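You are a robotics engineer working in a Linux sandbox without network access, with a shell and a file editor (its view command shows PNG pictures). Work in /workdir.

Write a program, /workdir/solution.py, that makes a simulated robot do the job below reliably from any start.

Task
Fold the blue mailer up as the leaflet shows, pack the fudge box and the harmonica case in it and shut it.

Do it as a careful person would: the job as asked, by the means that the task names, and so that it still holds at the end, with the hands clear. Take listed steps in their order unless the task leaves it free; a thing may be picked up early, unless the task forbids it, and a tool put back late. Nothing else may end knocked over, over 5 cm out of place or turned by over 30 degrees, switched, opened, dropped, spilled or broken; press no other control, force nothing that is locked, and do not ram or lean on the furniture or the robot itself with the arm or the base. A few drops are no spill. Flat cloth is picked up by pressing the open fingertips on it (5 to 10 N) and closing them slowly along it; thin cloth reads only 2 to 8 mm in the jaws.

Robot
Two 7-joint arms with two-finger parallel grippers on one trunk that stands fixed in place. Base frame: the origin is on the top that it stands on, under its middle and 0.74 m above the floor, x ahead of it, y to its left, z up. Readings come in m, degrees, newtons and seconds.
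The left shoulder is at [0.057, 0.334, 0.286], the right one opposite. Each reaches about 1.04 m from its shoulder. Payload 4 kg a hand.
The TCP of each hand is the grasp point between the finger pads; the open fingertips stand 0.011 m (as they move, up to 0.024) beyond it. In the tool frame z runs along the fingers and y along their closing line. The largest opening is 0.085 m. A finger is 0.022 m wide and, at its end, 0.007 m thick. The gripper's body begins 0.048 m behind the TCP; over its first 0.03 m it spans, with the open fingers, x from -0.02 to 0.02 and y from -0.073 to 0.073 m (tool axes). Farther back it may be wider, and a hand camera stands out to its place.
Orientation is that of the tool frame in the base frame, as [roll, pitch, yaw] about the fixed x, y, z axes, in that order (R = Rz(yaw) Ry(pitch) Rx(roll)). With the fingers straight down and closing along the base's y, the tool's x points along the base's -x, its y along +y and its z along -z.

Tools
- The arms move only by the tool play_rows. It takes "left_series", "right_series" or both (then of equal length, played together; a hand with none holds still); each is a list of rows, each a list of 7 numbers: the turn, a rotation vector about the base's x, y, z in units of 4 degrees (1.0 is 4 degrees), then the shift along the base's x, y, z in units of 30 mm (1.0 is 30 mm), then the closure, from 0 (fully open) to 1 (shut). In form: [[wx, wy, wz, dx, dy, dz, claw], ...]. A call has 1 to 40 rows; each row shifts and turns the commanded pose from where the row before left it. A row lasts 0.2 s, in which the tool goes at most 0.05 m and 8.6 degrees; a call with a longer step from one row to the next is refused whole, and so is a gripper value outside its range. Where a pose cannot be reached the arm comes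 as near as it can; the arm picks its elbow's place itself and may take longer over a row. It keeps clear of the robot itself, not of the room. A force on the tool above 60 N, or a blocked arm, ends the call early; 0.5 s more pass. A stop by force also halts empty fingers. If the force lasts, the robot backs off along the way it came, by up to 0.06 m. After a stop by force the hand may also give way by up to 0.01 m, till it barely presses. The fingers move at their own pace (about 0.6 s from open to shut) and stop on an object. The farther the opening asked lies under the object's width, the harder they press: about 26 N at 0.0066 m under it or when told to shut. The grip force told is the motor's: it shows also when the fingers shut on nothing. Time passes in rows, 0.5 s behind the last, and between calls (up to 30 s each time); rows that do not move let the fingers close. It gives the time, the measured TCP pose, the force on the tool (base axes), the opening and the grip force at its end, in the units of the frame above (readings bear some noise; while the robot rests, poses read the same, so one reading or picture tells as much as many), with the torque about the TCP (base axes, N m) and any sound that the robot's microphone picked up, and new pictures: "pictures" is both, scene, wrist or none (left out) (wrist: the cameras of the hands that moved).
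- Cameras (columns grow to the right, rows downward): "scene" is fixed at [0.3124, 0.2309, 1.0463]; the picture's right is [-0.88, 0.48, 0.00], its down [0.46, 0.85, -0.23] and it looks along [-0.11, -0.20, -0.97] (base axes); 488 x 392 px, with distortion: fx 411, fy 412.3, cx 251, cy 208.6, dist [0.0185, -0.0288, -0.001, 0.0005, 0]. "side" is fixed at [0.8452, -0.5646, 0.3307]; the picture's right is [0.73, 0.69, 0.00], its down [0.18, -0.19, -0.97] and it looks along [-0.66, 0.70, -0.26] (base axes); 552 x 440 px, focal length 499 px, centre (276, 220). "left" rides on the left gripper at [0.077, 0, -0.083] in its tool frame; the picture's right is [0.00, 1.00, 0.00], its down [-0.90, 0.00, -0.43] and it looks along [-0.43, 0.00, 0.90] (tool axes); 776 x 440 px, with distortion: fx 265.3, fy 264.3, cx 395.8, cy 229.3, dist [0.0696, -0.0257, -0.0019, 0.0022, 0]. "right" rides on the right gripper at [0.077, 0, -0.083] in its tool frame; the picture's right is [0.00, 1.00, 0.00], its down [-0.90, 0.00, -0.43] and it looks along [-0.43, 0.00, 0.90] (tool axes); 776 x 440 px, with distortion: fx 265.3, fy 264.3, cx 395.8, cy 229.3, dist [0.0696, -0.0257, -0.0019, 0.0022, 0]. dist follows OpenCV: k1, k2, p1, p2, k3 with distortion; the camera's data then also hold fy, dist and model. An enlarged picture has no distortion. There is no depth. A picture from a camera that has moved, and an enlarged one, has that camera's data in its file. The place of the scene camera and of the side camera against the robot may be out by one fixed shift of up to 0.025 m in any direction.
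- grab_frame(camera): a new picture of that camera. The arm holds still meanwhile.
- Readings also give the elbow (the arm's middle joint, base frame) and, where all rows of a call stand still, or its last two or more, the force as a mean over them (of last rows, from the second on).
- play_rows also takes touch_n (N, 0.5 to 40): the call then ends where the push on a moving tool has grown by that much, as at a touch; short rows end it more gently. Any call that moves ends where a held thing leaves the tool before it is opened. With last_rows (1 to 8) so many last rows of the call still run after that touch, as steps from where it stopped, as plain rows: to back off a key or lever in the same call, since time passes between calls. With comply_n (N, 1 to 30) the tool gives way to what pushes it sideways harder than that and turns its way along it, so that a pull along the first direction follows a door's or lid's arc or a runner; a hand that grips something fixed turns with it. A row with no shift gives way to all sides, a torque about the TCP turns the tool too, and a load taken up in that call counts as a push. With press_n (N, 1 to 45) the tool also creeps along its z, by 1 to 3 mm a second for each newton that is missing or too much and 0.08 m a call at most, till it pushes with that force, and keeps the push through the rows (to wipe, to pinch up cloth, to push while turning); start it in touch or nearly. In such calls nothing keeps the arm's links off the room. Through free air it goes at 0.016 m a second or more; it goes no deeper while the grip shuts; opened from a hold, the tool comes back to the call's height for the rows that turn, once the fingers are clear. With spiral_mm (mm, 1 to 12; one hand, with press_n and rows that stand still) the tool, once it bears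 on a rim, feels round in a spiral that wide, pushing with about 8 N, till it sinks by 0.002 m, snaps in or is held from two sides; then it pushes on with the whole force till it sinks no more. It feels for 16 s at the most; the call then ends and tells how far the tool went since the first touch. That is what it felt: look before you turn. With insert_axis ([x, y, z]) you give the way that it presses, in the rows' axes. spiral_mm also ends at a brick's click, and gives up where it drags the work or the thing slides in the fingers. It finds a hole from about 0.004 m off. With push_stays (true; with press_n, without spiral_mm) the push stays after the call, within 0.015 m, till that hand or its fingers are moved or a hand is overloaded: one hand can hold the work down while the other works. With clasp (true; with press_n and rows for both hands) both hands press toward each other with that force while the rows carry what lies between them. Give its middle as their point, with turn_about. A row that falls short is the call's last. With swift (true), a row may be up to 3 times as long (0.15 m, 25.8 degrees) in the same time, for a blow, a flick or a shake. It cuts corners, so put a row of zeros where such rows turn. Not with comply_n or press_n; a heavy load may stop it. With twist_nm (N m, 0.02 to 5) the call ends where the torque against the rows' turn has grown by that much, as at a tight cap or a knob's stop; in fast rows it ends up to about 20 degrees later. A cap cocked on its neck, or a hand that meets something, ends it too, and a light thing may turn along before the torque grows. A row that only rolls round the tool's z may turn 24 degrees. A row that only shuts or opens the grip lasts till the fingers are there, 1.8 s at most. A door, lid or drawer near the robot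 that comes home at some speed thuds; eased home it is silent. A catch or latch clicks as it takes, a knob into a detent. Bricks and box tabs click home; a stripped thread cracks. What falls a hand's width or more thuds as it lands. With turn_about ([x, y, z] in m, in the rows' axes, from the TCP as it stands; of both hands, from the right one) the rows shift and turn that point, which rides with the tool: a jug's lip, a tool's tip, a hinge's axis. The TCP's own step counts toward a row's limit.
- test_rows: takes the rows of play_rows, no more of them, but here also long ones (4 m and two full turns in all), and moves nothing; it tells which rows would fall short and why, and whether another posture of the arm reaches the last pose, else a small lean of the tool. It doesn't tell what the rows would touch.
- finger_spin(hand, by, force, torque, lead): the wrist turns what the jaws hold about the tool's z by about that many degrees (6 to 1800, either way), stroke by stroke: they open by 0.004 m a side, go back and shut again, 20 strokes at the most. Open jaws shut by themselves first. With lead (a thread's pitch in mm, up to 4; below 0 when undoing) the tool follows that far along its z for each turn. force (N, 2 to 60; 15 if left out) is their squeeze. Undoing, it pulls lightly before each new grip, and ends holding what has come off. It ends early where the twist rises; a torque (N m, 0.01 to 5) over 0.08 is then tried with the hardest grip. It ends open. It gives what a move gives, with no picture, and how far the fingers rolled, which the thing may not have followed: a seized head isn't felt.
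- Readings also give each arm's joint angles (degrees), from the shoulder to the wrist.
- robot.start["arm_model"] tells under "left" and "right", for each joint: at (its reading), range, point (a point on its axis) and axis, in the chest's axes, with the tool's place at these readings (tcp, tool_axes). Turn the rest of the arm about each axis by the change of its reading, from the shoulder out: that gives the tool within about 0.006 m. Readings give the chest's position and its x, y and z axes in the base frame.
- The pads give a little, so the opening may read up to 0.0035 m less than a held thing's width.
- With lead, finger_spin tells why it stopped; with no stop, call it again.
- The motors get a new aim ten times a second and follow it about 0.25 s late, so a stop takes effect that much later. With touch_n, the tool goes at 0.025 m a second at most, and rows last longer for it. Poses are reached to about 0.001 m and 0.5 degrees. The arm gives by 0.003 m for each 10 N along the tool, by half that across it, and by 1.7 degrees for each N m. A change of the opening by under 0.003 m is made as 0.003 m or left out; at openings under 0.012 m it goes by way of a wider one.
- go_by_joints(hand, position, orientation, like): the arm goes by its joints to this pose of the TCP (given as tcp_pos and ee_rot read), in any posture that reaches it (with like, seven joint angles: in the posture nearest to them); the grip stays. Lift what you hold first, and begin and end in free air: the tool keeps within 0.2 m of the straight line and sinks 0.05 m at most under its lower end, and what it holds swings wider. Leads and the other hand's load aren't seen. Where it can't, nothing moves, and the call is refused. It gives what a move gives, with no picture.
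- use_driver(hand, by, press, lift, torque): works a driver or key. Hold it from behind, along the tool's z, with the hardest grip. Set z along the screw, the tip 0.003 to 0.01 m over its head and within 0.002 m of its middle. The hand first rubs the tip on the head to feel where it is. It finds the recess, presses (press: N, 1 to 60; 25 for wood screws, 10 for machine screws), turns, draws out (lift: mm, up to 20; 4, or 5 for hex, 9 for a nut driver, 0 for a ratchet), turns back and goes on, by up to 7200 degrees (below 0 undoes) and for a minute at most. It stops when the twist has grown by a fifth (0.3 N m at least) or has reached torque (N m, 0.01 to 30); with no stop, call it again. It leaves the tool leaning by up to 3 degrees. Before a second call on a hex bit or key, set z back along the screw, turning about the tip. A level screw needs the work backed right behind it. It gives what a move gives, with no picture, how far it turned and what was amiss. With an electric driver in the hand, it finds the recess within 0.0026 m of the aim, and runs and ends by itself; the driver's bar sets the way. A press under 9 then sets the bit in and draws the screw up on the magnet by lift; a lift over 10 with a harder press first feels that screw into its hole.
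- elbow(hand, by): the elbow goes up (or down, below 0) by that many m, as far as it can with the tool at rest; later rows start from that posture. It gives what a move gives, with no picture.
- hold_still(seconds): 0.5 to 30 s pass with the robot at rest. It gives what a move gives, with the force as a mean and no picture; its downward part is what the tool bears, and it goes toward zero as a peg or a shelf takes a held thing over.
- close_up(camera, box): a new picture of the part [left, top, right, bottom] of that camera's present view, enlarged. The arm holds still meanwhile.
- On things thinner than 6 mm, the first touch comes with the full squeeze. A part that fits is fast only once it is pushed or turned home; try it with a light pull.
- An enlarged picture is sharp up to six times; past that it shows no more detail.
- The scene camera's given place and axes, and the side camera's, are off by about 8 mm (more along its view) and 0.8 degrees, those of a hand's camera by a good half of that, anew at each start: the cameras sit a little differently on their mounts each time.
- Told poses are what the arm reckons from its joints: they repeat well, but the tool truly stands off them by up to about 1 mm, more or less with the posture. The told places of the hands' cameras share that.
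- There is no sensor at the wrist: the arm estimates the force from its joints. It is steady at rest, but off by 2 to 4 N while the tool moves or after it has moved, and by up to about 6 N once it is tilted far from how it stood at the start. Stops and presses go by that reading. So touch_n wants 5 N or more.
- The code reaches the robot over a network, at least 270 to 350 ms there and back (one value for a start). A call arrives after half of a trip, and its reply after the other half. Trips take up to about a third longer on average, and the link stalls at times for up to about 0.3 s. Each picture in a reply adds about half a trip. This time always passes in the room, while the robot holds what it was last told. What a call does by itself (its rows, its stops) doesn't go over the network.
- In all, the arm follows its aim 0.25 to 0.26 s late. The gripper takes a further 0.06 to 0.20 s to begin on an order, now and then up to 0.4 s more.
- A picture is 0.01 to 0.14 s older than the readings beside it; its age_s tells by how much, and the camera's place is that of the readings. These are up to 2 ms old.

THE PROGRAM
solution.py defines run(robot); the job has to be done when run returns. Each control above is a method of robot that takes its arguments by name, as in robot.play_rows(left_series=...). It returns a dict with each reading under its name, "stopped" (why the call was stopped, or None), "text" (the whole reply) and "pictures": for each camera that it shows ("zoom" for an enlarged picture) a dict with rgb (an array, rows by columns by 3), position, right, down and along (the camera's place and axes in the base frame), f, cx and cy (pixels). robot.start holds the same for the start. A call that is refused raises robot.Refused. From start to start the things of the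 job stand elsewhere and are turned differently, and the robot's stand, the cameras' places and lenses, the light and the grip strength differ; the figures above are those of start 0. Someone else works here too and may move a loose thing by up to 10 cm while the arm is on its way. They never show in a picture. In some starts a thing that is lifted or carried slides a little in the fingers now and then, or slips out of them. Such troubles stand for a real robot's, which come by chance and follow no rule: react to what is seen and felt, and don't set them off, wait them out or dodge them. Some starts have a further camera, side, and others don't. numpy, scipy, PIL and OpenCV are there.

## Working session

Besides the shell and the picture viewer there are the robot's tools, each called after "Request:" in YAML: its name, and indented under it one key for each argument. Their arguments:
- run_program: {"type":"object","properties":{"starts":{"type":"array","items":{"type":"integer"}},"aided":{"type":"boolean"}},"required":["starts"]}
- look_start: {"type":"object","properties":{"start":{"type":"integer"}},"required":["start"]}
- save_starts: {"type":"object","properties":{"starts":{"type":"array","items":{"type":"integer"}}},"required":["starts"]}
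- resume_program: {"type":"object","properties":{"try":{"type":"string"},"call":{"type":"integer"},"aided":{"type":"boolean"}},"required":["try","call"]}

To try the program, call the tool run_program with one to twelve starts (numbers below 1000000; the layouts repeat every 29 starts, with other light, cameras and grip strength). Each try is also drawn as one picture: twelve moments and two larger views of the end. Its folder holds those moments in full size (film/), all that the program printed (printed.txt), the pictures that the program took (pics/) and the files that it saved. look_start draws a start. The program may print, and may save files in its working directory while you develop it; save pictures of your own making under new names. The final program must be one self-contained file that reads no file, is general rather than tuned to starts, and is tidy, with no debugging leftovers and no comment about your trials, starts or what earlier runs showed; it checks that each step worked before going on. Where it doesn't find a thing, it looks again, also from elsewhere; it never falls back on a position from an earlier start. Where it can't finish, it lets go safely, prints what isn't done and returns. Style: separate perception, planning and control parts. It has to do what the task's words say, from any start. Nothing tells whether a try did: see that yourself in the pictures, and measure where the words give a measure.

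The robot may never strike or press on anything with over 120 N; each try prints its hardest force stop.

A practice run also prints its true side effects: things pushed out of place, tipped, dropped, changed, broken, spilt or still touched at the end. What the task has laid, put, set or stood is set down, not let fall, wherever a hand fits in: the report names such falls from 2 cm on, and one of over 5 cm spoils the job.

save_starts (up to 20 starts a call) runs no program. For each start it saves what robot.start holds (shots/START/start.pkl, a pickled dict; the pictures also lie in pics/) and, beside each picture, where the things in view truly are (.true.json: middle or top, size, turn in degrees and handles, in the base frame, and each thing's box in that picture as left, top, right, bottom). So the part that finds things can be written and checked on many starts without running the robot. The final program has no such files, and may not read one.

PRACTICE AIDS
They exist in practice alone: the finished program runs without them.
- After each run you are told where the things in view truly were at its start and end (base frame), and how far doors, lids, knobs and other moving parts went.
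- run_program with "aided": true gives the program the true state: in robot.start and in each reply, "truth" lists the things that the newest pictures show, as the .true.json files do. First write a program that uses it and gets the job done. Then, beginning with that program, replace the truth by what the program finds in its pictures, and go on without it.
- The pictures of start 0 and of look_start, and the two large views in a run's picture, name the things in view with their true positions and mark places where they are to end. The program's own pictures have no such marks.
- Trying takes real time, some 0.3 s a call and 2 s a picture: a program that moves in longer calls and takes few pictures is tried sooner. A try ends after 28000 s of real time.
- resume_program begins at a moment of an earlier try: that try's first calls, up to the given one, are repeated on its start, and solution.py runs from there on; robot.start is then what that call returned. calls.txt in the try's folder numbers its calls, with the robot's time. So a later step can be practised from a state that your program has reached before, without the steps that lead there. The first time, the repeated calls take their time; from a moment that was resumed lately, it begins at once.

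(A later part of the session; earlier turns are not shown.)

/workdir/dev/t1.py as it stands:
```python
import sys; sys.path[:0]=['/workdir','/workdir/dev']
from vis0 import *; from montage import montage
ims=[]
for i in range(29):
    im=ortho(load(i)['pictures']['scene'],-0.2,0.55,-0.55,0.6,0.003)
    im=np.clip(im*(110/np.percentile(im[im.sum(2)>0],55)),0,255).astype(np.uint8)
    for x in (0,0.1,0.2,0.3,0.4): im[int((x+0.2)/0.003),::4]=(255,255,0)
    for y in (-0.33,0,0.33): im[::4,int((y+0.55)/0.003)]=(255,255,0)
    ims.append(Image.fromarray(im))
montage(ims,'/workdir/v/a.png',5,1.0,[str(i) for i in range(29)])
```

```bash
cd /workdir && cat src/c_control.py src/d_frame.py dev/devlib.py real.sh see.sh
```

```text
# ---------------------------------------------------------------- control
MAX_OPENING = 0.085
SHOULDER = {"left": vec(0.057, 0.334, 0.286), "right": vec(0.057, -0.334, 0.286)}


def tip_reach(opening):
    """How far the fingertips stand beyond the TCP at this opening."""
    return -0.033 + np.sqrt(0.0575 ** 2 - (opening / 2 - 0.0055) ** 2)


class Pose:
    """A waypoint of one hand: TCP, tool axes, opening, speed (m/s) to it and a pause (s) at it."""

    def __init__(self, p, axes, opening, speed=0.2, pause=0.0):
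        self.p, self.axes, self.opening, self.speed, self.pause = np.asarray(p, float), axes, opening, speed, pause

    def shifted(self, by, **changes):
        fields = dict(p=self.p + by, axes=self.axes, opening=self.opening, speed=self.speed, pause=0.0)
        return Pose(**{**fields, **changes})

    def lowest(self):
        """Height of the lowest corner of the fingertips."""
        x, y, z = self.axes[2]
        return self.p[2] + z * tip_reach(self.opening) - abs(x) * 0.011 - abs(y) * (self.opening / 2 + 0.007)

    def at_height(self, z, **changes):
        return self.shifted(vec(0, 0, z - self.lowest()), **changes)


def bearing(v):
    return np.degrees(np.arctan2(v[1], v[0]))


def wrap(degrees):
    return (degrees + 180) % 360 - 180


def wrist_roll(hand, pose):
    """Where the hand's camera points, seen from the shoulder; the last joint ends near 180 degrees."""
    return wrap(bearing(pose.axes[:, 0]) - bearing(pose.p - 0.3 * pose.axes[:, 2] - SHOULDER[hand]))


def heading(hand, pose):
    """The camera's bearing, counted on so that it never leads across the last joint's stop."""
    return bearing(pose.p - 0.3 * pose.axes[:, 2] - SHOULDER[hand]) + wrist_roll(hand, pose)


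class Hands:
    """Plays waypoints on both arms and keeps track of what they were last told."""

    def __init__(self, robot):
        self.robot, self.reply, self.aim, self.sounds = robot, robot.start, {}, ""
        for hand in HANDS:
            self.aim[hand] = self.measured(hand)
            if self.aim[hand].opening < 0.004:
                self.aim[hand].opening = 0.0

    def measured(self, hand):
        axes = Rotation.from_euler("xyz", self.reply[hand + "_ee_rot"], degrees=True).as_matrix()
        return Pose(self.reply[hand + "_tcp_pos"], axes, float(np.clip(self.reply[hand + "_opening"], 0, MAX_OPENING)))

    def force(self, hand):
        return np.array(self.reply[hand + "_ft_force"], float)

    def resync(self, hand):
        now = self.measured(hand)
        self.aim[hand] = Pose(now.p, now.axes, self.aim[hand].opening)

    @staticmethod
    def steps(hand, start, path):
        """The poses that the hand passes, one for each row."""
        steps = []
        for goal in path:
            shift, widening = goal.p - start.p, goal.opening - start.opening
            spin = np.degrees(Rotation.from_matrix(goal.axes @ start.axes.T).as_rotvec())
            if abs(spin[2]) > 60 and abs(heading(hand, goal) - heading(hand, start) - spin[2]) > 180:
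                spin -= 360 * unit(spin)
            count = max(np.linalg.norm(shift) / min(0.2 * goal.speed, 0.049), np.linalg.norm(spin) / 8.4,
                        abs(widening) / min(0.2 * goal.speed, 0.03))
            count = max(1, int(np.ceil(count - 1e-6)))
            for part in np.arange(1, count + 1) / count:
                axes = Rotation.from_rotvec(np.radians(spin * part)).as_matrix() @ start.axes
                steps.append(Pose(start.p + shift * part, axes, start.opening + widening * part))
            steps += steps[-1:] * int(round(goal.pause / 0.2))
            start = goal
        return steps

    @staticmethod
    def row(before, after):
        spin = np.degrees(Rotation.from_matrix(after.axes @ before.axes.T).as_rotvec())
        return [*(spin / 4).tolist(), *((after.p - before.p) / 0.03).tolist(), float(np.clip(1 - after.opening / MAX_OPENING, 0, 1))]

    def move(self, left=None, right=None, carrying=False, **options):
        """Both hands always get rows, so that a hand which presses keeps its push. Returns whether the paths were played."""
        paths = {hand: path or [self.aim[hand].shifted(0)] for hand, path in zip(HANDS, (left, right))}
        self.sounds = ""
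        while True:
            steps = {hand: self.steps(hand, self.aim[hand], paths[hand]) for hand in HANDS}
            length = max(len(poses) for poses in steps.values())
            played, series = min(length, 40), {}
            for hand, poses in steps.items():
                poses += poses[-1:] * (length - len(poses))
                series[hand + "_series"] = [self.row(*pair) for pair in zip([self.aim[hand]] + poses, poses[:played])]
                self.aim[hand] = poses[played - 1].shifted(0, speed=0.2)
            self.reply = self.robot.play_rows(**series, **options)
            self.sounds += " ".join(re.findall(r"heard: (.*)", self.reply["text"])) + " "
            self.heard(self.reply)
            stopped = self.reply["stopped"]
            if stopped or "out of reach" in self.reply["text"]:
                for hand in HANDS:
                    self.resync(hand)
                if not stopped or "left the tool" not in stopped or carrying:
                    return False
                played = min(int(re.search(r"row (\d+)", stopped).group(1)), length - 1)
            elif played == length:
                return True
            paths = {hand: [pose.shifted(0, speed=1.0) for pose in steps[hand][played:]] for hand in HANDS}

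    def heard(self, reply):
        pass

    def go_by_joints(self, hand, goal, like):
        angles = Rotation.from_matrix(goal.axes).as_euler("xyz", degrees=True)
        self.reply = self.robot.go_by_joints(hand=hand, position=goal.p.tolist(), orientation=angles.tolist(), like=list(like))
        self.aim[hand] = Pose(goal.p, goal.axes, self.aim[hand].opening)
        self.resync("left" if hand == "right" else "right")


# ---------------------------------------------------------------- planning
FRONT, BACK, OUT, IN = vec(0, -1, 0), vec(0, 1, 0), vec(1, 0, 0), vec(-1, 0, 0)


class Side:
    """Waypoints in the mailer's frame (mm: x outward on this side, y toward the lid, z up) for this side's hand."""

    def __init__(self, place, sign):
        self.origin = vec(place[0], place[1], 0)
        self.axes = turn((0, 0, 1), place[2]) @ np.diag([sign, 1.0, 1.0])
        self.hand = "left" if sign > 0 else "right"

    def point(self, p):
        return self.origin + self.axes @ np.asarray(p, float) * MM

    def at(self, p, camera=FRONT, forward=0.0, outward=0.0, opening=0.0, finger=None, speed=200, pause=0.0):
        """The tool leans by the given angles; its tips' middle, or the pad edge of the finger on side `finger`, is at p."""
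        lean = turn(OUT, forward) @ turn(BACK, outward)
        z, x = self.axes @ lean @ vec(0, 0, -1), self.axes @ lean @ unit(camera)
        axes = np.column_stack([x, np.cross(z, x), z])
        offset = vec(0, 0, tip_reach(opening * MM))
        if finger is not None:
            offset[1] = np.sign(axes[:, 1] @ self.axes @ finger) * opening * MM / 2
        return Pose(self.point(p) - axes @ offset, axes, opening * MM, speed * MM, pause)


# ---- development harness
import builtins
AIMS=globals().get('AIMS')
from PIL import Image
np.set_printoptions(precision=4, suppress=True, linewidth=200)
def log(*a):
    with open('log.txt','a') as f: builtins.print(*a,file=f)
class Dev(Hands):
    def __init__(s,robot):
        Hands.__init__(s,robot); s.truth={}; s.seen=[]; s.n=0; s.sim=type(robot).__name__=='Sim'; s.shots=[]; s.cam='side' if s.sim or 'side' in robot.start['pictures'] or AIMS and not globals().get('NOSIDE') else 'scene'; s.heard(robot.start); s.prev={}
    def heard(s,r):
        s.n+=1; t=r.get('truth')
        if not s.sim and 'time' in r:
            if s.n==1 and r['time']>1 and AIMS: s.aim={h:Pose(np.array(a[0]),np.array(a[1]),a[2]) for h,a in AIMS.items()}; log('aims restored')
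            with open('aims.txt','a') as f: builtins.print({r['time']:{h:(a.p.tolist(),a.axes.tolist(),float(a.opening)) for h,a in s.aim.items()}},file=f)
        if t:
            t=t['things'] if isinstance(t,dict) else t
            for x in t: s.truth[x['name'].replace('blue mailer ','')]=x
            s.seen=[x['name'].replace('blue mailer ','') for x in t]
        ex=[l for l in r.get('text','').split('\n') if l and not l.startswith(('time:','left_','right_','chest ','left joints','right joints','stopped in','stops so far'))]
        if ex and s.n>1 and 'left_tcp_pos' in r: log('   TXT',' / '.join(ex)[:300])
        if r.get('stopped'):
            log('   STOP',r['stopped'][:90])
            if 'force' in r['stopped'] and not P.get('go_on'): s.reply=r; P['go_on']=1; s.show('stopped',(30,30,.45),all=True); raise Trouble('force stop')
    def place(s):
        m=s.truth['blue mailer']; return (m['centre'][0],m['centre'][1],m['yaw'])
    def sides(s,place=None): place=place or s.place(); return Side(place,1),Side(place,-1)
    def do(s,side,path,other=None,**kw):
        o='left' if side.hand=='right' else 'right'; return s.move(**{side.hand:path,o:other},**kw)
    def show(s,tag='',view=None,all=False):
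        if not s.sim:
            if view: s.snap(tag,half=(view[2] if isinstance(view,tuple) and len(view)>2 else 0.36)*0.45)
            else: s.heard(s.robot.grab_frame(camera=s.cam))
        m=s.truth['blue mailer']; ab=lambda n:''.join(w[0] for w in n.split()).upper() if ' ' in n else n
        A={ab(n):s.truth[n]['now'] for n in sorted(s.seen) if 'now' in s.truth[n]}
        ch={k:v for k,v in A.items() if abs(v-s.prev.get(k,0))>1.4 or (all and abs(v)>1.4)}; s.prev.update(ch)
        F=' '.join(h[0]+str(np.round(s.force(h)).astype(int).tolist()).replace(' ','') for h in HANDS)
        log(f"{tag} t={s.reply['time']:.0f} M={','.join(str(round(x*1000)) for x in m['centre'])}/{m['yaw']:.0f}/{m.get('tilt')} "+' '.join(f'{k}={v:.0f}' for k,v in ch.items()),F)
        if s.sim:
            r=s.robot
            log('      ',' '.join(f'{k}={v:.0f}' for k,v in r.touch.items()),'| !',' '.join(f'{k}={v:.0f}' for k,v in r.warn.items()),'|',' '.join(f'{n}:{a:.0f}..{c:.0f}' for n,a,c in zip(r.names,r.lo,r.hi) if n in P.get('span',()) and c-a>4)); r.reset_log()
            for v in ([view] if isinstance(view,tuple) else view or []): s.shots.append((tag,r.draw(*v)))
    def snap(s,tag,cam=None,half=0.17,at=(0,0,70)):
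        cam=cam or s.cam
        if not hasattr(s,'cams'): s.cams={}
        if cam not in s.cams: s.cams[cam]=s.robot.grab_frame(camera=cam)['pictures'][cam]
        p=s.cams[cam]; d=Side(s.place(),1).point(at)-p['position']; z=d@p['along']; u=p['cx']+p['f']*(d@p['right'])/z; v=p['cy']+p['f']*(d@p['down'])/z; h=p['f']*half/z
        H,W=p['rgb'].shape[:2]; box=[int(max(0,u-h)),int(max(0,v-h*0.8)),int(min(W,u+h)),int(min(H,v+h*0.8))]
        r=s.robot.close_up(camera=cam,box=box); s.heard(r); s.shots.append(0); Image.fromarray(r['pictures']['zoom']['rgb']).save(f'z{len(s.shots):02d}_{tag}.png'.replace(' ','_'))
    def joints(s):
        log('   q',[np.round(s.reply[h+'_joint angles']).astype(int).tolist() for h in HANDS])
P=globals().get('P',{})
def park(b):
    """Both hands to a known posture."""
    L,R=Side((0.24,0,90),1),Side((0.24,0,90),-1)
    for S in (L,R):
        q=b.reply[S.hand+'_joint angles']; goal=S.at((200,-90,200),camera=IN,opening=85)
        if abs(q[2])>100 or abs(q[0])>90: b.go_by_joints(S.hand,goal,[20,15,-10,110,5,55,20])
    b.move(left=[L.at((170,-80,190),camera=FRONT,opening=85)],right=[R.at((170,-80,190),camera=FRONT,opening=85)]); b.joints()
#!/bin/bash
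# real.sh stepsfile fn1,fn2 : builds solution.py
cd /workdir; cat src/[a-e]*.py > solution.py
if [ -n "$3" ]; then python3 - $3 $4 >> solution.py <<'G'
import sys
t=[float(l.split()[1]) for l in open(f'runs/{sys.argv[1]}/calls.txt') if l.split()[0]==sys.argv[2]][0]
A={}
for l in open(f'runs/{sys.argv[1]}/aims.txt'): A.update({k:v for k,v in eval(l).items() if k<t+0.06})
print('AIMS=',A[max(A)])
G
fi
cat dev/devlib.py $1 >> solution.py
cat >> solution.py <<F


def run(robot):
    b=Dev(robot); b.heard(robot.grab_frame(camera='scene')); b.show('start')
    try:
        for f in "$2".split(','): globals()[f](b); log('== done',f,'calls',b.n)
    except Trouble as e: log('TROUBLE',e)
F
python3 -m py_compile solution.py && date
#!/bin/bash
cd /workdir; ./last.sh ${3:-200}; d=$(ls -d runs/* | tail -1); (cd $d; python3 /workdir/montage.py /workdir/v/a.png ${1:-5} ${2:-0.45} z*.png)
```

```bash
cd /workdir && cat dev/s2.py
```

```text
def press(S, p, force=28, high=0.12, **kw):
    """Come down on the card at p and bear on it."""
    top = S.at((p[0], p[1], 3), **kw)
    return [top.at_height(high), top.at_height(0.012), top.at_height(0.002 - force / 3200, speed=0.04, pause=0.2)]
def rise(b, S, by=0.1): return [b.aim[S.hand].shifted(vec(0, 0, by), speed=0.2)]
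def compass(a): return vec(cos(a), sin(a), 0)
STD = P.get('std', (0.27, 0.01, 90))
STAY = dict(camera=FRONT, forward=15, opening=60)
HOLD = dict(camera=FRONT, forward=6, opening=60)
def front_push(L, a, r=50, z=0, **kw):
    return L.at((30, -54 - r * cos(a) - 8, r * sin(a) + 1 + z), camera=FRONT, forward=20, opening=0, **kw)
def pinch(S, z, opening, t=0, a=0, r=108, **kw):
    return S.at((45, 54 - r * cos(a) - z * sin(t), r * sin(a) + z * cos(t) + 1.5), camera=OUT, forward=t, opening=opening, **kw)

def front(b):
    L, R = b.sides()
    def edge(a, r, z=0, **kw):
        return L.at((40, -54 - r * cos(a), r * sin(a) + z), camera=OUT, forward=6, opening=55, finger=FRONT, **kw)
    push = lambda *a, **k: front_push(L, *a, **k)
    b.move(left=[L.at((200, -130, 150), camera=compass(-45), opening=55)], right=press(R, (0, 38), camera=BACK, forward=-12, opening=85, force=32))
    b.move(left=[edge(0, 72, 60), edge(0, 72, 12)])
    b.do(L, [edge(0, 72, -2.5, speed=30), edge(0, 57, -2.5, speed=20)] + [edge(a, 57, z, speed=40) for a, z in ((5, -2.5), (15, -2), (30, -2), (50, -2))]); b.show('45')
    b.do(L, [edge(35, 62), edge(25, 80), edge(25, 80, 50), push(20, 85, 50), push(9, 80), push(9, 68)])
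    b.do(L, [push(a, r, speed=50) for a, r in ((20, 58), (35, 54), (50, 52), (70, 50), (90, 50), (105, 50), (120, 50), (130, 50))])
    b.do(L, [push(a, 52, speed=80) for a in (100, 75, 50)] + [push(50, 52, 70)]); b.show('free')

def swing(b):
    L, R = b.sides()
    b.move(left=[pinch(L, 100, 45, 25), pinch(L, 38, 45, 25, speed=80), pinch(L, 38, 20, 25, speed=60), pinch(L, 38, 0, 25, speed=50, pause=0.6), pinch(L, 38, 0, 8)]); b.show('pinch')
    G, H = Side(STD, 1), Side(STD, -1)
    hold = dict(camera=BACK, forward=-10, opening=0)
    b.move(right=rise(b, R, 0.03))
    b.move(left=[pinch(G, 38, 0, 8, speed=60)], right=[H.at((65, 108, 40), **hold)])
    b.move(right=press(H, (65, 108), force=30, high=0.03, **hold))
    b.move(left=[pinch(G, 38, 0, t, a, speed=80) for a, t in ((10, 5), (20, 0), (30, 0), (45, 0), (60, 0), (75, 0), (86, 0))] + [pinch(G, 38, 0, 0, P.get('sa', 99), speed=40, pause=3.6)]); b.show('swing', (70, 15, .5))
    b.move(left=[pinch(G, 38, 0, 0, a, speed=80) for a in (85, 70, 55)])
    b.move(right=[H.at((65, 108, 30), **hold), H.at((85, 108, 150), camera=BACK, forward=0), H.at((200, 0, 180), camera=IN, forward=15)])
    out = Side((0.35, STD[1], 90), 1)
    b.move(left=[pinch(out, 38, 0, 0, a, speed=100) for a in (55, 40, 25, 12)] + [pinch(G, 38, 0, 0, 8, speed=80), pinch(G, 38, 0, 10, speed=50)]); b.show('down')
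    b.move(right=press(H, (202, 15), force=35, camera=FRONT, forward=15, opening=0))
    b.move(left=[pinch(G, 38, 0, 30), pinch(G, 38, 50, 40, speed=60), pinch(G, 100, 50, 40)]); b.show('let go')

def back(b):
    L, R = b.sides()
    def at(a, z=0, r=204, **kw):
        p = (50, 66 + 226 * cos(a), 226 * sin(a) - 22 + z) if a <= 90 else (50, 66 + r * cos(a), r * sin(a) + z)
        return L.at(p, camera=compass(-45), opening=0, **kw)
    b.move(left=[L.at((60, -40, 230), camera=compass(-45), forward=10), at(50, 70), at(35, 85), at(35)]); b.show('behind', (90, 5, .6))
    b.move(left=[at(a, speed=80) for a in (45, 60, 75, 90)]); b.show('90')
    way = ((105, 204), (120, 200), (132, 190), (133, 120), (132, 60))
    b.move(left=[at(a, r=r, speed=80) for a, r in way]); b.show('135')
    b.move(left=[at(140, r=58, speed=40), at(P.get('ba', 147), r=56, speed=30, pause=3.6)]); b.show('over', (90, 5, .6))
    b.move(left=[at(a, r=r, speed=100) for a, r in way[::-1]] + [at(90), at(70), at(70, 70)]); b.show('free', (90, 5, .6))

def front2(b):
    L, R = b.sides(); push = lambda *a, **k: front_push(L, *a, **k)
    b.move(left=[L.at((80, -100, 270), camera=FRONT, forward=15), L.at((120, -140, 150), camera=FRONT, forward=20)], right=rise(b, R, 0.12))
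    b.move(right=[R.at((140, -10, 130), **HOLD), R.at((95, 0, 100), **HOLD), R.at((95, 0, 30), **HOLD)] + press(R, (95, 24), force=35, high=0.02, **HOLD))
    b.do(L, [push(20, 85, 50), push(9, 80), push(9, 68)] + [push(a, r, speed=60) for a, r in ((20, 58), (35, 54), (50, 52), (70, 50), (90, 50), (105, 50), (120, 50), (130, 50))] + [push(P.get('fa', 149), 50, speed=30, pause=3.6)]); b.show('over')
    b.do(L, [push(a, 52, speed=80) for a in (140, 120, 100, 80, 70)] + [push(70, 52, 70)]); b.show('free')

def back_ear(b, S):
    at = lambda p, lean, **kw: S.at(p, camera=compass(-45), forward=0.75 * lean, outward=0.6 * lean, **kw)
    def back(f, lean, z, d=39, **kw): return at((85 + d * cos(f) + 11 * sin(f), 59 - d * sin(f) + 11 * cos(f), z), lean, **kw)
    b.do(S, [at((150, -20, 110), 25), at((165, 40, 60), 38), at((158, 100, 28), 42), at((118, 100, 28), 42, speed=60)]); b.show('behind')
    b.do(S, [back(f, le, z, speed=60) for f, le, z in ((0, 42, 28), (20, 40, 28), (45, 35, 28), (70, 30, 31), (95, 22, 31), (115, 20, 28), (130, 18, 17))] + [back(P.get('ea', 148), 15, 10, speed=40, pause=3)]); b.show('over', (40, 40, .4))
    b.do(S, [back(f, le, z, speed=80) for f, le, z in ((130, 18, 16), (115, 20, 28), (95, 22, 32), (70, 25, 32))] + [at((130, 10, 35), 25), at((140, 0, 100), 15)]); b.show('free')
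def front_ear(b, S):
    def front(f, z=9, d=39, **kw):
        return S.at((85 + d * cos(f) + 11 * sin(f), -56 + d * sin(f) - 11 * cos(f), z), camera=compass(90 + max(f, 10)), forward=(24 if f < 90 else 16) * cos(f), outward=18 * sin(max(f, 0)), **kw)
    b.do(S, [S.at((140, -100, 100), camera=IN, forward=20), front(-60, 85, 55), front(-60, 9, 55), front(-30)] + [front(f, speed=60) for f in (0, 20, 45)]); b.show('45', (70, 20, .4)); b.joints()
    b.do(S, [front(f, speed=60) for f in (70, 95, 120, 135)] + [front(P.get('ea', 148), speed=40, pause=3)]); b.show('over', (40, 40, .4))
    b.do(S, [front(f, speed=80) for f in (135, 120, 95, 65)] + [front(65, 110)]); b.show('free', (40, 40, .4))
def ears(b, S): front_ear(b, S); back_ear(b, S)
def fe1(b): front_ear(b, b.sides()[0])
def be1(b): back_ear(b, b.sides()[0])

def tell(b, S, tag, v=None):
    h = S.hand; b.show(tag, v); log('     opening', round(b.reply[h + '_opening'], 4), 'grip', b.reply[h + '_grasp_force'], 'tcp', np.round(b.reply[h + '_tcp_pos'], 4))
def raise_wall(b, S):
    def at(X, z, opening=55, finger=OUT, forward=10, outward=0, **kw):
        return S.at((X, -3, z), camera=FRONT, forward=forward, outward=outward, opening=opening, finger=finger, **kw)
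    def edge(a, r, dz=0, **kw): return at(158 + r * cos(a), r * sin(a) + dz, forward=12, outward=5, **kw)
    def held(o, opening=0, **kw): return at(88.2 + 71.5 * cos(o), 44 + 64 * sin(o), opening, None, **kw)
    low = lambda r, z, **kw: edge(0, r, **kw).at_height(z * MM)
    b.do(S, [at(200, 120), edge(0, 75, 60), low(75, 8), low(75, -2.5, speed=30), low(58, -2.5, speed=20)])
    b.do(S, [edge(a, r, speed=40) for a, r in ((5, 58), (15, 58), (30, 58), (50, 59), (65, 61))]); b.show('65')
    b.do(S, [edge(50, 70, speed=80), edge(35, 80), edge(25, 80, -24)]); b.show('let go')
    b.do(S, [edge(a, 66, -22, speed=50) for a in (27, 37, 50, 70)] + [at(162, 44, speed=50)]); b.show('90', (0, 10, .45))
    b.do(S, [at(162, 44, 14, speed=60), held(0, speed=40, pause=0.8)]); b.show('pinched')
    b.do(S, [held(o, speed=60) for o in (15, 30, 45, 60, 75)] + [held(89, speed=40, pause=2)]); b.show('raised')
    b.do(S, [held(70, speed=80), held(55, speed=80), held(55, 30, pause=0.4), at(140, 130, 30, None, speed=80)]); b.show('free', (0, 10, .45))
def roll_wall(b, S):
    def at(X, z, opening, finger=IN, Y=28, forward=36, speed=60, **kw):
        return S.at((X, Y, z), camera=FRONT, forward=forward, opening=opening, finger=finger, speed=speed, **kw)
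    b.do(S, [at(180, 135, 30, Y=0, forward=15, speed=200), at(180, 92, 30, Y=10, speed=200), at(140, 95, 40), at(105, 102, 55), at(80, 99, 65), at(62, 84, 65)]); b.show('swept', (0, 10, .45))
    b.do(S, [at(59, 72, 65), at(58, 58, 65)]); b.show('caught', (0, 10, .45))
    b.do(S, [at(58, 54, 32, speed=30), at(58, 40, 32, speed=40), at(60, 27, 30, speed=40)]); tell(b, S, 'down', (0, 10, .45))
    seat = lambda z, w, **kw: at(84, z, w, None, **{'speed': 20, **kw})
    z = 14; b.do(S, [seat(22, 16), seat(z, 16), seat(z, 0, speed=100, pause=0.8)]); tell(b, S, 'shut', (0, 10, .45))
    heard = b.sounds
    for k in range(3):
        for w in (13, 9, 0):
            if z > -8 and heard.count('click') < 2: z -= np.clip((40 + 5 * k + 2 * (w < 10) - b.force(S.hand)[2]) / 3, 0, 8)
            if w == 0 or heard.count('click') < 2: b.do(S, [seat(z, w, speed=100, pause=0.8)]); tell(b, S, f'w{w} z{z:.0f}'); heard += b.sounds
        if heard.count('click') >= 2 or b.sim: break
    else: raise Trouble('no click')
    b.do(S, [seat(z + 3, 0)]); b.show('holding', (30, 30, .45))
def wall(b, S): raise_wall(b, S); roll_wall(b, S)
def wall1(b): wall(b, b.sides()[0])
def wall2(b): wall(b, b.sides()[1])
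def ears1(b): ears(b, b.sides()[0])
def ears2(b):
    L, R = b.sides()
    b.move(left=press(L, (100, 12), force=35, high=0.1, **STAY))
    b.move(right=[R.at((95, 20, 20), **HOLD), R.at((95, 0, 30), **HOLD), R.at((95, 0, 100), **HOLD)]); b.show('swapped')
    ears(b, R)
def tap(b):
    S = b.sides()[1]; at = lambda Y, z, **k: S.at((86, Y, z), camera=FRONT, forward=25, **k)
    b.do(S, [at(25, 95), at(25, 63, speed=50, pause=0.2), at(25, 85), at(-28, 85), at(-28, 63, speed=50, pause=0.2), at(-28, 100)]); b.show('tapped', (30, 30, .45))
def swap3(b):
    L, R = b.sides(); g = lambda z, w, **k: R.at((85, 10, z), camera=FRONT, forward=15, opening=w, **k)
    b.move(right=[g(100, 30), g(30, 30, speed=80), g(30, 0, speed=50, pause=0.8)])
    b.move(left=[L.at((100, 12, 100), **STAY)], right=[g(25, 0, speed=30)]); b.show('swapped')
def reseat(b):
    L, R = b.sides()
    b.move(left=[L.at((95, 20, 12), **HOLD)] + press(L, (100, 12), force=35, high=0.012, **STAY)); b.show('reseat')
def tapx(b):
    S = b.sides()[1]; at = lambda Y, z, **k: S.at((86, Y, z), camera=FRONT, forward=25, **k)
    for Y in (38, -25):
        b.do(S, [at(Y, 95), at(Y, 72, speed=50)])
        for z in (66, 61, 56):
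            b.do(S, [at(Y, z, speed=30, pause=0.2)]); b.show(f'Y{Y} z{z}', all=True)
        b.snap(f'Y{Y}', half=0.09, at=(-85, 0, 60))
        b.do(S, [at(Y, 95, speed=50)]); b.show('up', all=True)
def hold_ears(b, S):
    g = lambda Y, z, w, X=85.5, **k: S.at((X, Y, z), camera=FRONT, forward=22, opening=w, **k)
    b.do(S, [g(20, 110, 50, 90), g(20, 28, 50, 90), g(20, 28, 0, speed=100, pause=0.6), g(13, 12, 0, speed=40)]); b.show('back ear')
    b.do(S, [g(13, 12, 30, speed=100, pause=0.2), g(-12, 28, 30), g(-12, 28, 0, speed=100, pause=0.6), g(-4, 12, 0, speed=40)]); b.show('front ear')
    b.do(S, [g(-4, 12, 30, speed=100, pause=0.2), g(6, 12, 30, speed=60)]); b.show('open')
    b.do(S, [g(6, 12, 0, speed=100, pause=0.6), g(6, -3, 0, speed=40)]); tell(b, S, 'both', (0, 10, .45))
def walls(b):
    L, R = b.sides()
    hold_ears(b, R)
    b.move(left=[L.at((100, 12, 100), **STAY)]); b.show('swapped')
    raise_wall(b, L); roll_wall(b, L)
    b.move(right=[b.aim['right'].shifted(vec(0, 0, 0.011))]); b.move(right=[b.aim['right'].shifted(0, opening=0.03, pause=0.4), b.aim['right'].shifted(vec(0, 0, 0.1), opening=0.03)]); b.show('swapped')
    raise_wall(b, R); roll_wall(b, R)
def release(b):
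    for h in HANDS: b.move(**{h: [b.aim[h].shifted(vec(0, 0, 0.009))]})
    b.move(**{h: [b.aim[h].shifted(0, opening=0.03, pause=0.4), b.aim[h].shifted(vec(0.02, 0, 0.1), opening=0.03)] for h in HANDS}); b.show('released', (30, 30, .45), all=True)

# ---- lid
HINGE = vec(55.5, 67)
def along(a): return vec(-sin(a), cos(a))
def normal(a): return vec(cos(a), sin(a))
def grip_wall(b, S):
    g = lambda z, w, **k: S.at((85, -8, z), camera=FRONT, forward=24, opening=w, **k)
    b.do(S, [S.at((110, -60, 130), camera=FRONT, forward=24, opening=35), g(85, 35).shifted(vec(0.02, 0, 0)), g(44, 35, speed=80), g(44, 0, speed=60, pause=0.6), g(39, 0, speed=30)]); tell(b, S, 'grip wall')
def free_wall(b, S):
    g = lambda Y, z, w, **k: S.at((85, Y, z), camera=FRONT, forward=24, opening=w, **k)
    b.do(S, [g(-8, 43, 0), g(-8, 43, 35, speed=80, pause=0.2), g(-30, 90, 35), S.at((140, -70, 140), camera=FRONT, forward=25)])
def wing(b, S):
    def at(X, Y, z, forward, outward, **kw): return S.at((X, Y, z), camera=compass(-45), forward=forward, outward=outward, **kw)
    def push(f, lid, forward, outward, s=50, d=42, **kw):
        Y, z = HINGE + s * along(lid) + (11 * cos(f) - d * sin(f)) * normal(lid)
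        return at(77 + d * cos(f) + 11 * sin(f), Y, z, forward, outward, **kw)
    b.do(S, [at(165, 0, 130, 28, 22), at(165, 85, 120, 28, 25), at(122, 85, 118, 28, 25, speed=80)]); b.show('behind', (60, 30, .45))
    way = ((0, 0, 28, 25), (20, 8, 28, 25), (45, 8, 28, 23), (70, 4, 28, 20), (95, 0, 30, 18), (120, -4, 32, 16), (145, -8, 32, 15))
    b.do(S, [push(*w, speed=60) for w in way[:4]]); b.show('70', (60, 30, .45))
    b.do(S, [push(*w, speed=60) for w in way[4:]] + [push(P.get('wa', 176), P.get('wl', -20), 32, 15, speed=40, pause=3)]); b.show('over', (20, 50, .45))
    b.do(S, [push(*w, speed=80) for w in way[:2:-1]] + [at(140, -30, 130, 28, 15)]); b.show('free', (20, 50, .45))
def wings(b):
    L, R = b.sides()
    grip_wall(b, R); wing(b, L); grip_wall(b, L); free_wall(b, R); wing(b, R)
def tuck(b):
    L, R = b.sides(); lid0 = P.get('lid0', -8)
    def at(lid, fold, opening=0, r=25, **kw):
        Y, z = HINGE + 103 * along(lid) + r * along(lid + fold)
        return R.at((35, Y, z), camera=IN, forward=lid + fold, outward=15, opening=opening, **kw)
    b.do(R, [R.at((120, -10, 260), camera=compass(-120), forward=10, opening=60), at(lid0, 0, 60, 90), at(lid0, 0, 60, speed=80), at(lid0, 0, 0, speed=60, pause=0.6)]); tell(b, R, 'pinch', (70, 20, .5))
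    lb = P.get('lb', -42)
    b.do(R, [at(lid0 + (lb - lid0) * k, 108 * k, speed=60) for k in np.arange(1, 9) / 8] + [at(lb, 108, pause=3)]); b.show('over', (70, 20, .5))
    b.do(R, [at(lb * (1 - 0.43 * k), 108 * (1 - 0.43 * k), speed=80) for k in (0.33, 0.66, 1)] + [at(lb * 0.57, 62, 40, speed=80), at(lb * 0.57, 62, 40, 90), R.at((170, -40, 240), camera=FRONT, forward=15, opening=40)]); b.show('free', (70, 20, .5)); free_wall(b, L)
def steady(b, S):
    at = lambda z, **k: S.at((92, 8, z), camera=compass(P.get('hc', -30)), forward=30, outward=20, **k)
    b.do(S, [at(120), at(78), at(P.get('hz', 60), speed=30)]); b.show('steady', (70, 20, .5))
def shut(b):
    L, R = b.sides()
    steady(b, L)
    def one(lid, s, forward=0, opening=85, up=0, **kw):
        Y, z = HINGE + s * along(lid) + 1.5 * normal(lid)
        return R.at((28, Y, z + up), camera=IN, forward=forward, outward=12, opening=opening, finger=BACK, **kw)
    def two(lid, fold, s, r, **kw):
        p = HINGE + s * along(lid) + 1.5 * normal(lid); q = HINGE + 103 * along(lid) + r * along(lid + fold) + 1.5 * normal(lid + fold)
        return one(lid, s, np.degrees(np.arctan2(p[1] - q[1], p[0] - q[0])), np.linalg.norm(p - q), **kw)
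    b.do(R, [one(-38, 112, up=80), one(-38, 112, speed=80)]); b.show('behind', (90, 5, .5))
    b.do(R, [one(a, s, speed=80) for a, s in ((-20, 95), (0, 92), (15, 90), (30, 88))] + [one(42, 86, -8, speed=60), one(52, 84, -10, speed=60), one(52, 84, -10, 55, speed=60)]); b.show('45', (90, 5, .5))
    b.do(R, [two(52, 68, 80, 40, speed=40), two(52, 85, 72, 40, speed=40), two(52, 100, 65, 39, speed=40), two(52, 110, 62, 38, speed=40)]); b.show('folded', (90, 5, .35))
    b.do(R, [two(57, 109, 62, 34, speed=30), two(63, 107, 63, 28, speed=30), two(71, 103, 66, 21, speed=30)]); b.show('entered', (90, 5, .35))
    b.do(R, [one(73, 68, 10, 65, speed=40), one(78, 78, 5, 75, speed=40), one(84, 85, 0, 75, speed=40), one(90, 85, 0, 75, up=-2, speed=20, pause=3)]); b.show('shut', (60, 20, .35))
    b.do(R, [one(90, 85, 0, 75, up=15, speed=30), one(90, 85, 0, 75, up=90)]); b.show('let go', (60, 20, .35))
    b.move(left=[b.aim['left'].shifted(vec(0, 0.02, 0.08), pause=5)]); b.show('end', (60, 20, .35), all=True)
def erect(b):
    s = b.robot
    for n in s.names:
        if n[1:] in ('FE', 'BE', 'OW', 'WT', 'IW') or n in ('FW', 'BW'):
            i = s.names.index(n); a = 88 if len(n) == 2 else 90; s.d.qpos[s.qa[i]] = np.radians(a); s.set[i] = a - 3; s.peak[i] = 145
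    s.latched = {'R': True, 'L': True}; s.crease(0); s.steps(1000); b.heard(s.reply()); park(b); b.show('erect', (30, 30, .45), all=True)

def pack(b, S, name, width, level):
    it = b.truth[name]; c = np.array(it['centre'][:2]); d = c - SHOULDER[S.hand][:2]; yaw = it['yaw']
    if compass(yaw)[:2] @ d < 0: yaw += 180
    u = compass(yaw)[:2]
    lean = next(a for a in range(0, 70) if np.linalg.norm(np.r_[d + u * 0.30 * sin(a), 0.30 * cos(a) - 0.271]) > 0.262)
    log('lean', lean, 'yaw', yaw)
    def at(place, z, lean, w, **kw): return Side(place, 1).at((0, 0, z), camera=OUT, outward=lean, opening=w, **kw)
    here, spot = (*c, yaw), (0.268, 0.01 + 0.17 * (1 if S.hand == 'left' else -1), 0); z = 3 + 11 * sin(lean)
    b.do(S, [at(here, 130, lean, width + 22), at(here, 40, lean, width + 22), at(here, z, lean, width + 22, speed=60), at(here, z, lean, width - 6, speed=60, pause=0.6)]); tell(b, S, 'grip'); b.joints()
    b.do(S, [at(here, z + 50, lean, width - 6, speed=80)], carrying=True); tell(b, S, 'lift')
    b.do(S, [at(spot, z + 50, lean, width - 6, speed=100), at(spot, z + 8, lean, width - 6, speed=80), at(spot, z + 0.5, lean, width - 6, speed=30)], carrying=True)
    b.do(S, [at(spot, z + 0.5, lean, width + 14, speed=60), at(spot, 12, 0, width + 14), at(spot, 12, 0, width - 6, speed=60, pause=0.6)]); tell(b, S, 'regrip', (70, 20, .5))
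    Q = b.sides()[S.hand == 'right']
    box = lambda z, w=width - 6, Y=-2, **kw: Q.at((0, Y, z), camera=IN, opening=w, **kw)
    b.do(S, [at(spot, 115, 0, width - 6, speed=100), Q.at((110, -25, 115), camera=compass(-120), opening=width - 6, speed=100), box(115, Y=-20, speed=100), box(80, Y=-6, speed=80)], carrying=True); b.show('above', (90, 5, .5))
    b.do(S, [box(level + 8, speed=60), box(level, speed=30)], carrying=True); tell(b, S, 'in', (90, 5, .5))
    b.do(S, [box(level, width + 4, speed=40, pause=0.4)]); b.show('open'); log(b.truth[name])
    b.do(S, [box(80, width + 4, Y=-6, speed=80), box(120, width + 4, Y=-30), Q.at((170, -60, 170), camera=FRONT, opening=width + 4)]); b.show('out', (20, 60, .45)); log(b.truth[name])
def fudge(b): pack(b, b.sides()[1], 'fudge box', 50, 24)
def harm(b): pack(b, b.sides()[0], 'harmonica case', 36, 37)
```

```bash
cd /workdir && cat dev/pt.py dev/vis0.py; cat /tmp/t1.py; cat last.sh; ls runs | tail -30; cat shots/12/pics/000_scene.true.json | head -c 2500
```

```text
import sys,glob,pickle,time,json; sys.path[:0]=['/workdir','/workdir/dev']
exec(open('/workdir/src/a_head.py').read()+open('/workdir/src/b_perception.py').read())
from PIL import Image
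from montage import montage
import vis0
np.set_printoptions(precision=4, suppress=True, linewidth=200)
def fingers(p,R,w):
    tip=-0.033+np.sqrt(0.0575**2-(w/2-0.0055)**2); S=[]
    for s in (1,-1):
        S.append([(x,s*y,z) for x in (-.014,.014) for y in (w/2-.003,w/2+.012) for z in (tip+.003,tip-.04)])
        S.append([(x,s*y,z) for x in (-.023,.023) for y,z in ((w/2-.003,tip-.033),(w/2+.036,tip-.04),(.076,-.06),(0,-.06))])
    return [p+np.array(q)@R.T for q in S]
def overlay(v,edges,place,scale=1):
    im=np.nan_to_num(v.rgb,nan=128).astype(np.uint8); im=cv2.resize(im,None,fx=scale,fy=scale)
    E=placed(edges,place); seen,uv,_=v.blue_edges(E,0.002)
    for s,u in zip(seen,v.project(E[0])):
        if np.abs(u).max()<2000: cv2.circle(im,tuple(int(x) for x in (u+.5)*scale),1,(0,255,0) if s else (255,0,0),-1)
    return Image.fromarray(im)
import numpy as np, cv2, pickle, json
from PIL import Image
def project(cam,P):
    P=np.asarray(P,float); d=P-np.asarray(cam['position']); z=d@np.asarray(cam['along']); x=d@np.asarray(cam['right'])/z; y=d@np.asarray(cam['down'])/z
    if 'dist' in cam:
        k1,k2,p1,p2,k3=cam['dist']; r2=np.minimum(x*x+y*y,4); f=1+k1*r2+k2*r2**2+k3*r2**3
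        x,y=x*f+2*p1*x*y+p2*(r2+2*x*x), y*f+p1*(r2+2*y*y)+2*p2*x*y
    return np.stack([cam['cx']+cam['f']*x,cam['cy']+cam.get('fy',cam['f'])*y],-1)
def ortho(cam,x0,x1,y0,y1,res,z=0):
    X,Y=np.meshgrid(np.arange(x0,x1,res),np.arange(y0,y1,res),indexing='ij')
    uv=project(cam,np.stack([X,Y,np.full_like(X,z)],-1)).astype(np.float32)
    return cv2.remap(cam['rgb'],uv[...,0],uv[...,1],cv2.INTER_LINEAR)
def load(i): return pickle.load(open(f'/workdir/shots/{i}/start.pkl','rb'))
def truth(i): return {x['name']:x for x in json.load(open(f'/workdir/shots/{i}/pics/000_scene.true.json'))['things']}
exec(open('/workdir/dev/pt.py').read())
ims=[]; ED=outline_edges(BLANK); RES={}
for n in (10,15,21,27):
    V=pickle.load(open(f'/workdir/runs/022_start{n}/views.pkl','rb'))[0]; T=vis0.truth(n); M={h:np.zeros(6) for h in HANDS}
    views=[View(h,p,M[h],fingers(np.array(pose[0]),np.array(pose[1]),0.085)) for h,p,pose,_ in V]
    t=time.time(); pl=search_blank(views); t1=time.time()-t
    p2,sh=fit_place(views,ED,pl,0.02); p3,sh3=fit_place(views,ED,p2,0.008,True)
    print(n,T['blue mailer']['centre'],T['blue mailer']['yaw'],pl,p2,round(sh,2),p3,round(sh3,2),'%.1f %.1f'%(t1,time.time()-t)); print('   ',M,'edge',table_edge(views))
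    print('   single',[np.round((fit_place([v],ED,p3,0.004)[0]-p3)*(1000,1000,1),1).tolist() for v in views])
    for it in (FUDGE,HARMONICA):
        print('   ',it.name,T[it.name]['centre'],T[it.name]['yaw']%180); t=time.time()
        for v in views: print('        ',*find_item(v,it,(0.17,0),0.55),'%.1f'%(time.time()-t))
    ims+=[overlay(views[k],ED,p3) for k in (1,4)]
montage(ims,'/workdir/v/a.png',2,0.8)
#!/bin/bash
cd /workdir; date; d=$(ls -d runs/* | tail -1); echo $d; cut -c1-${1:-200} $d/log.txt
020_start12
021_start12
022_start10
022_start15
022_start21
022_start27
023_start12
024_start12
025_start12
026_start12
027_start12
028_start12
029_start12
030_start12
031_start12
032_start12
033_start12
034_start12
035_start12
036_start12
037_start12
038_start12
039_start12
039_start2
040_start12
041_start12
042_start12
043_start12
044_start12
045_start12
{"time_s": 0.0, "things": [{"name": "blue mailer", "centre": [0.217, -0.021, 0.002], "size": [0.176, 0.108, 0.003], "yaw": 88.0, "tilt": 0, "foot_top_z": [0.0, 0.003], "box": [221, 153, 294, 216]}, {"name": "fudge box", "centre": [0.185, -0.355, 0.011], "size": [0.115, 0.05, 0.021], "yaw": 39.0, "tilt": 0, "foot_top_z": [0.0, 0.021], "box": [124, 219, 171, 251]}, {"name": "blue mailer inside", "top": [0.213, -0.021, 0.003], "size": [0.132, 0.081], "yaw": 88.0}, {"name": "harmonica case", "centre": [0.286, 0.326, 0.011], "size": [0.11, 0.036, 0.021], "yaw": 147.0, "tilt": 0, "foot_top_z": [0.0, 0.021], "box": [368, 123, 383, 163]}, {"name": "blue mailer left front ear", "centre": [0.299, -0.132, 0.002], "handles": [[0.295, -0.15, 0.002]], "moves": "turns", "axis": [-1.0, 0.03, 0.0], "pivot": [0.302, -0.108, 0.002], "now": -0.0, "shut_open": [90.0, 0.0], "box": [226, 217, 251, 239]}, {"name": "blue mailer right front ear",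 "centre": [0.305, 0.085, 0.002], "handles": [[0.302, 0.103, 0.002]], "moves": "turns", "axis": [1.0, -0.03, 0.0], "pivot": [0.307, 0.061, 0.002], "now": -0.0, "shut_open": [90.0, 0.0], "box": [294, 180, 317, 206]}, {"name": "blue mailer left inner wall", "centre": [0.212, -0.213, 0.002], "handles": [[0.211, -0.237, 0.002]], "moves": "turns", "axis": [-1.0, 0.03, 0.0], "pivot": [0.213, -0.181, 0.002], "now": 0.0, "shut_open": [90.0, 0.0], "box": [179, 196, 216, 238]}, {"name": "blue mailer left wall top", "centre": [0.213, -0.178, 0.002], "moves": "turns", "axis": [-1.0, 0.03, 0.0], "pivot": [0.213, -0.174, 0.002], "now": 0.0, "shut_open": [90.0, 0.0], "box": [199, 195, 218, 227]}, {"name": "blue mailer right inner wall", "centre": [0.223, 0.171, 0.002], "handles": [[0.223, 0.195, 0.002]], "moves": "turns", "axis": [1.0, -0.03, 0.0], "pivot": [0.222, 0.139, 0.002], "now": 0.0, "shut_open": [90.0, 0.0], "box": [298, 132, 335, 173]}, {"name": "blue mailer right wall top", "centre": [0.222, 0.136, 0.002], "moves": "turns", "axis": [1.0, -0.03, 0.0], "pivot": [0.222, 0.132, 0.002], "now": 0.0, "shut_open": [90.0, 0.0], "box": [296, 142, 316, 174]}, {"name": "blue mailer right outer wall", "centre": [0.221, 0.1, 0.002], "moves": "turns", "axis": [1.0, -0.03, 0.0], "pivot": [0.22, 0.067, 0.002], "now": -0.0, "shut_open": [90.0, 0.0], "box": [276, 142, 314, 186]}, {"name": "blue mailer front wall", "centre": [0.303, -0.024, 0.002], "moves": "turns", "axis": [-0.03, -1.0, 0.0], "pivot": [0.271, -0.023, 0.002], "now": 0.0, "shut_open": [90.0, 0.0], 
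```

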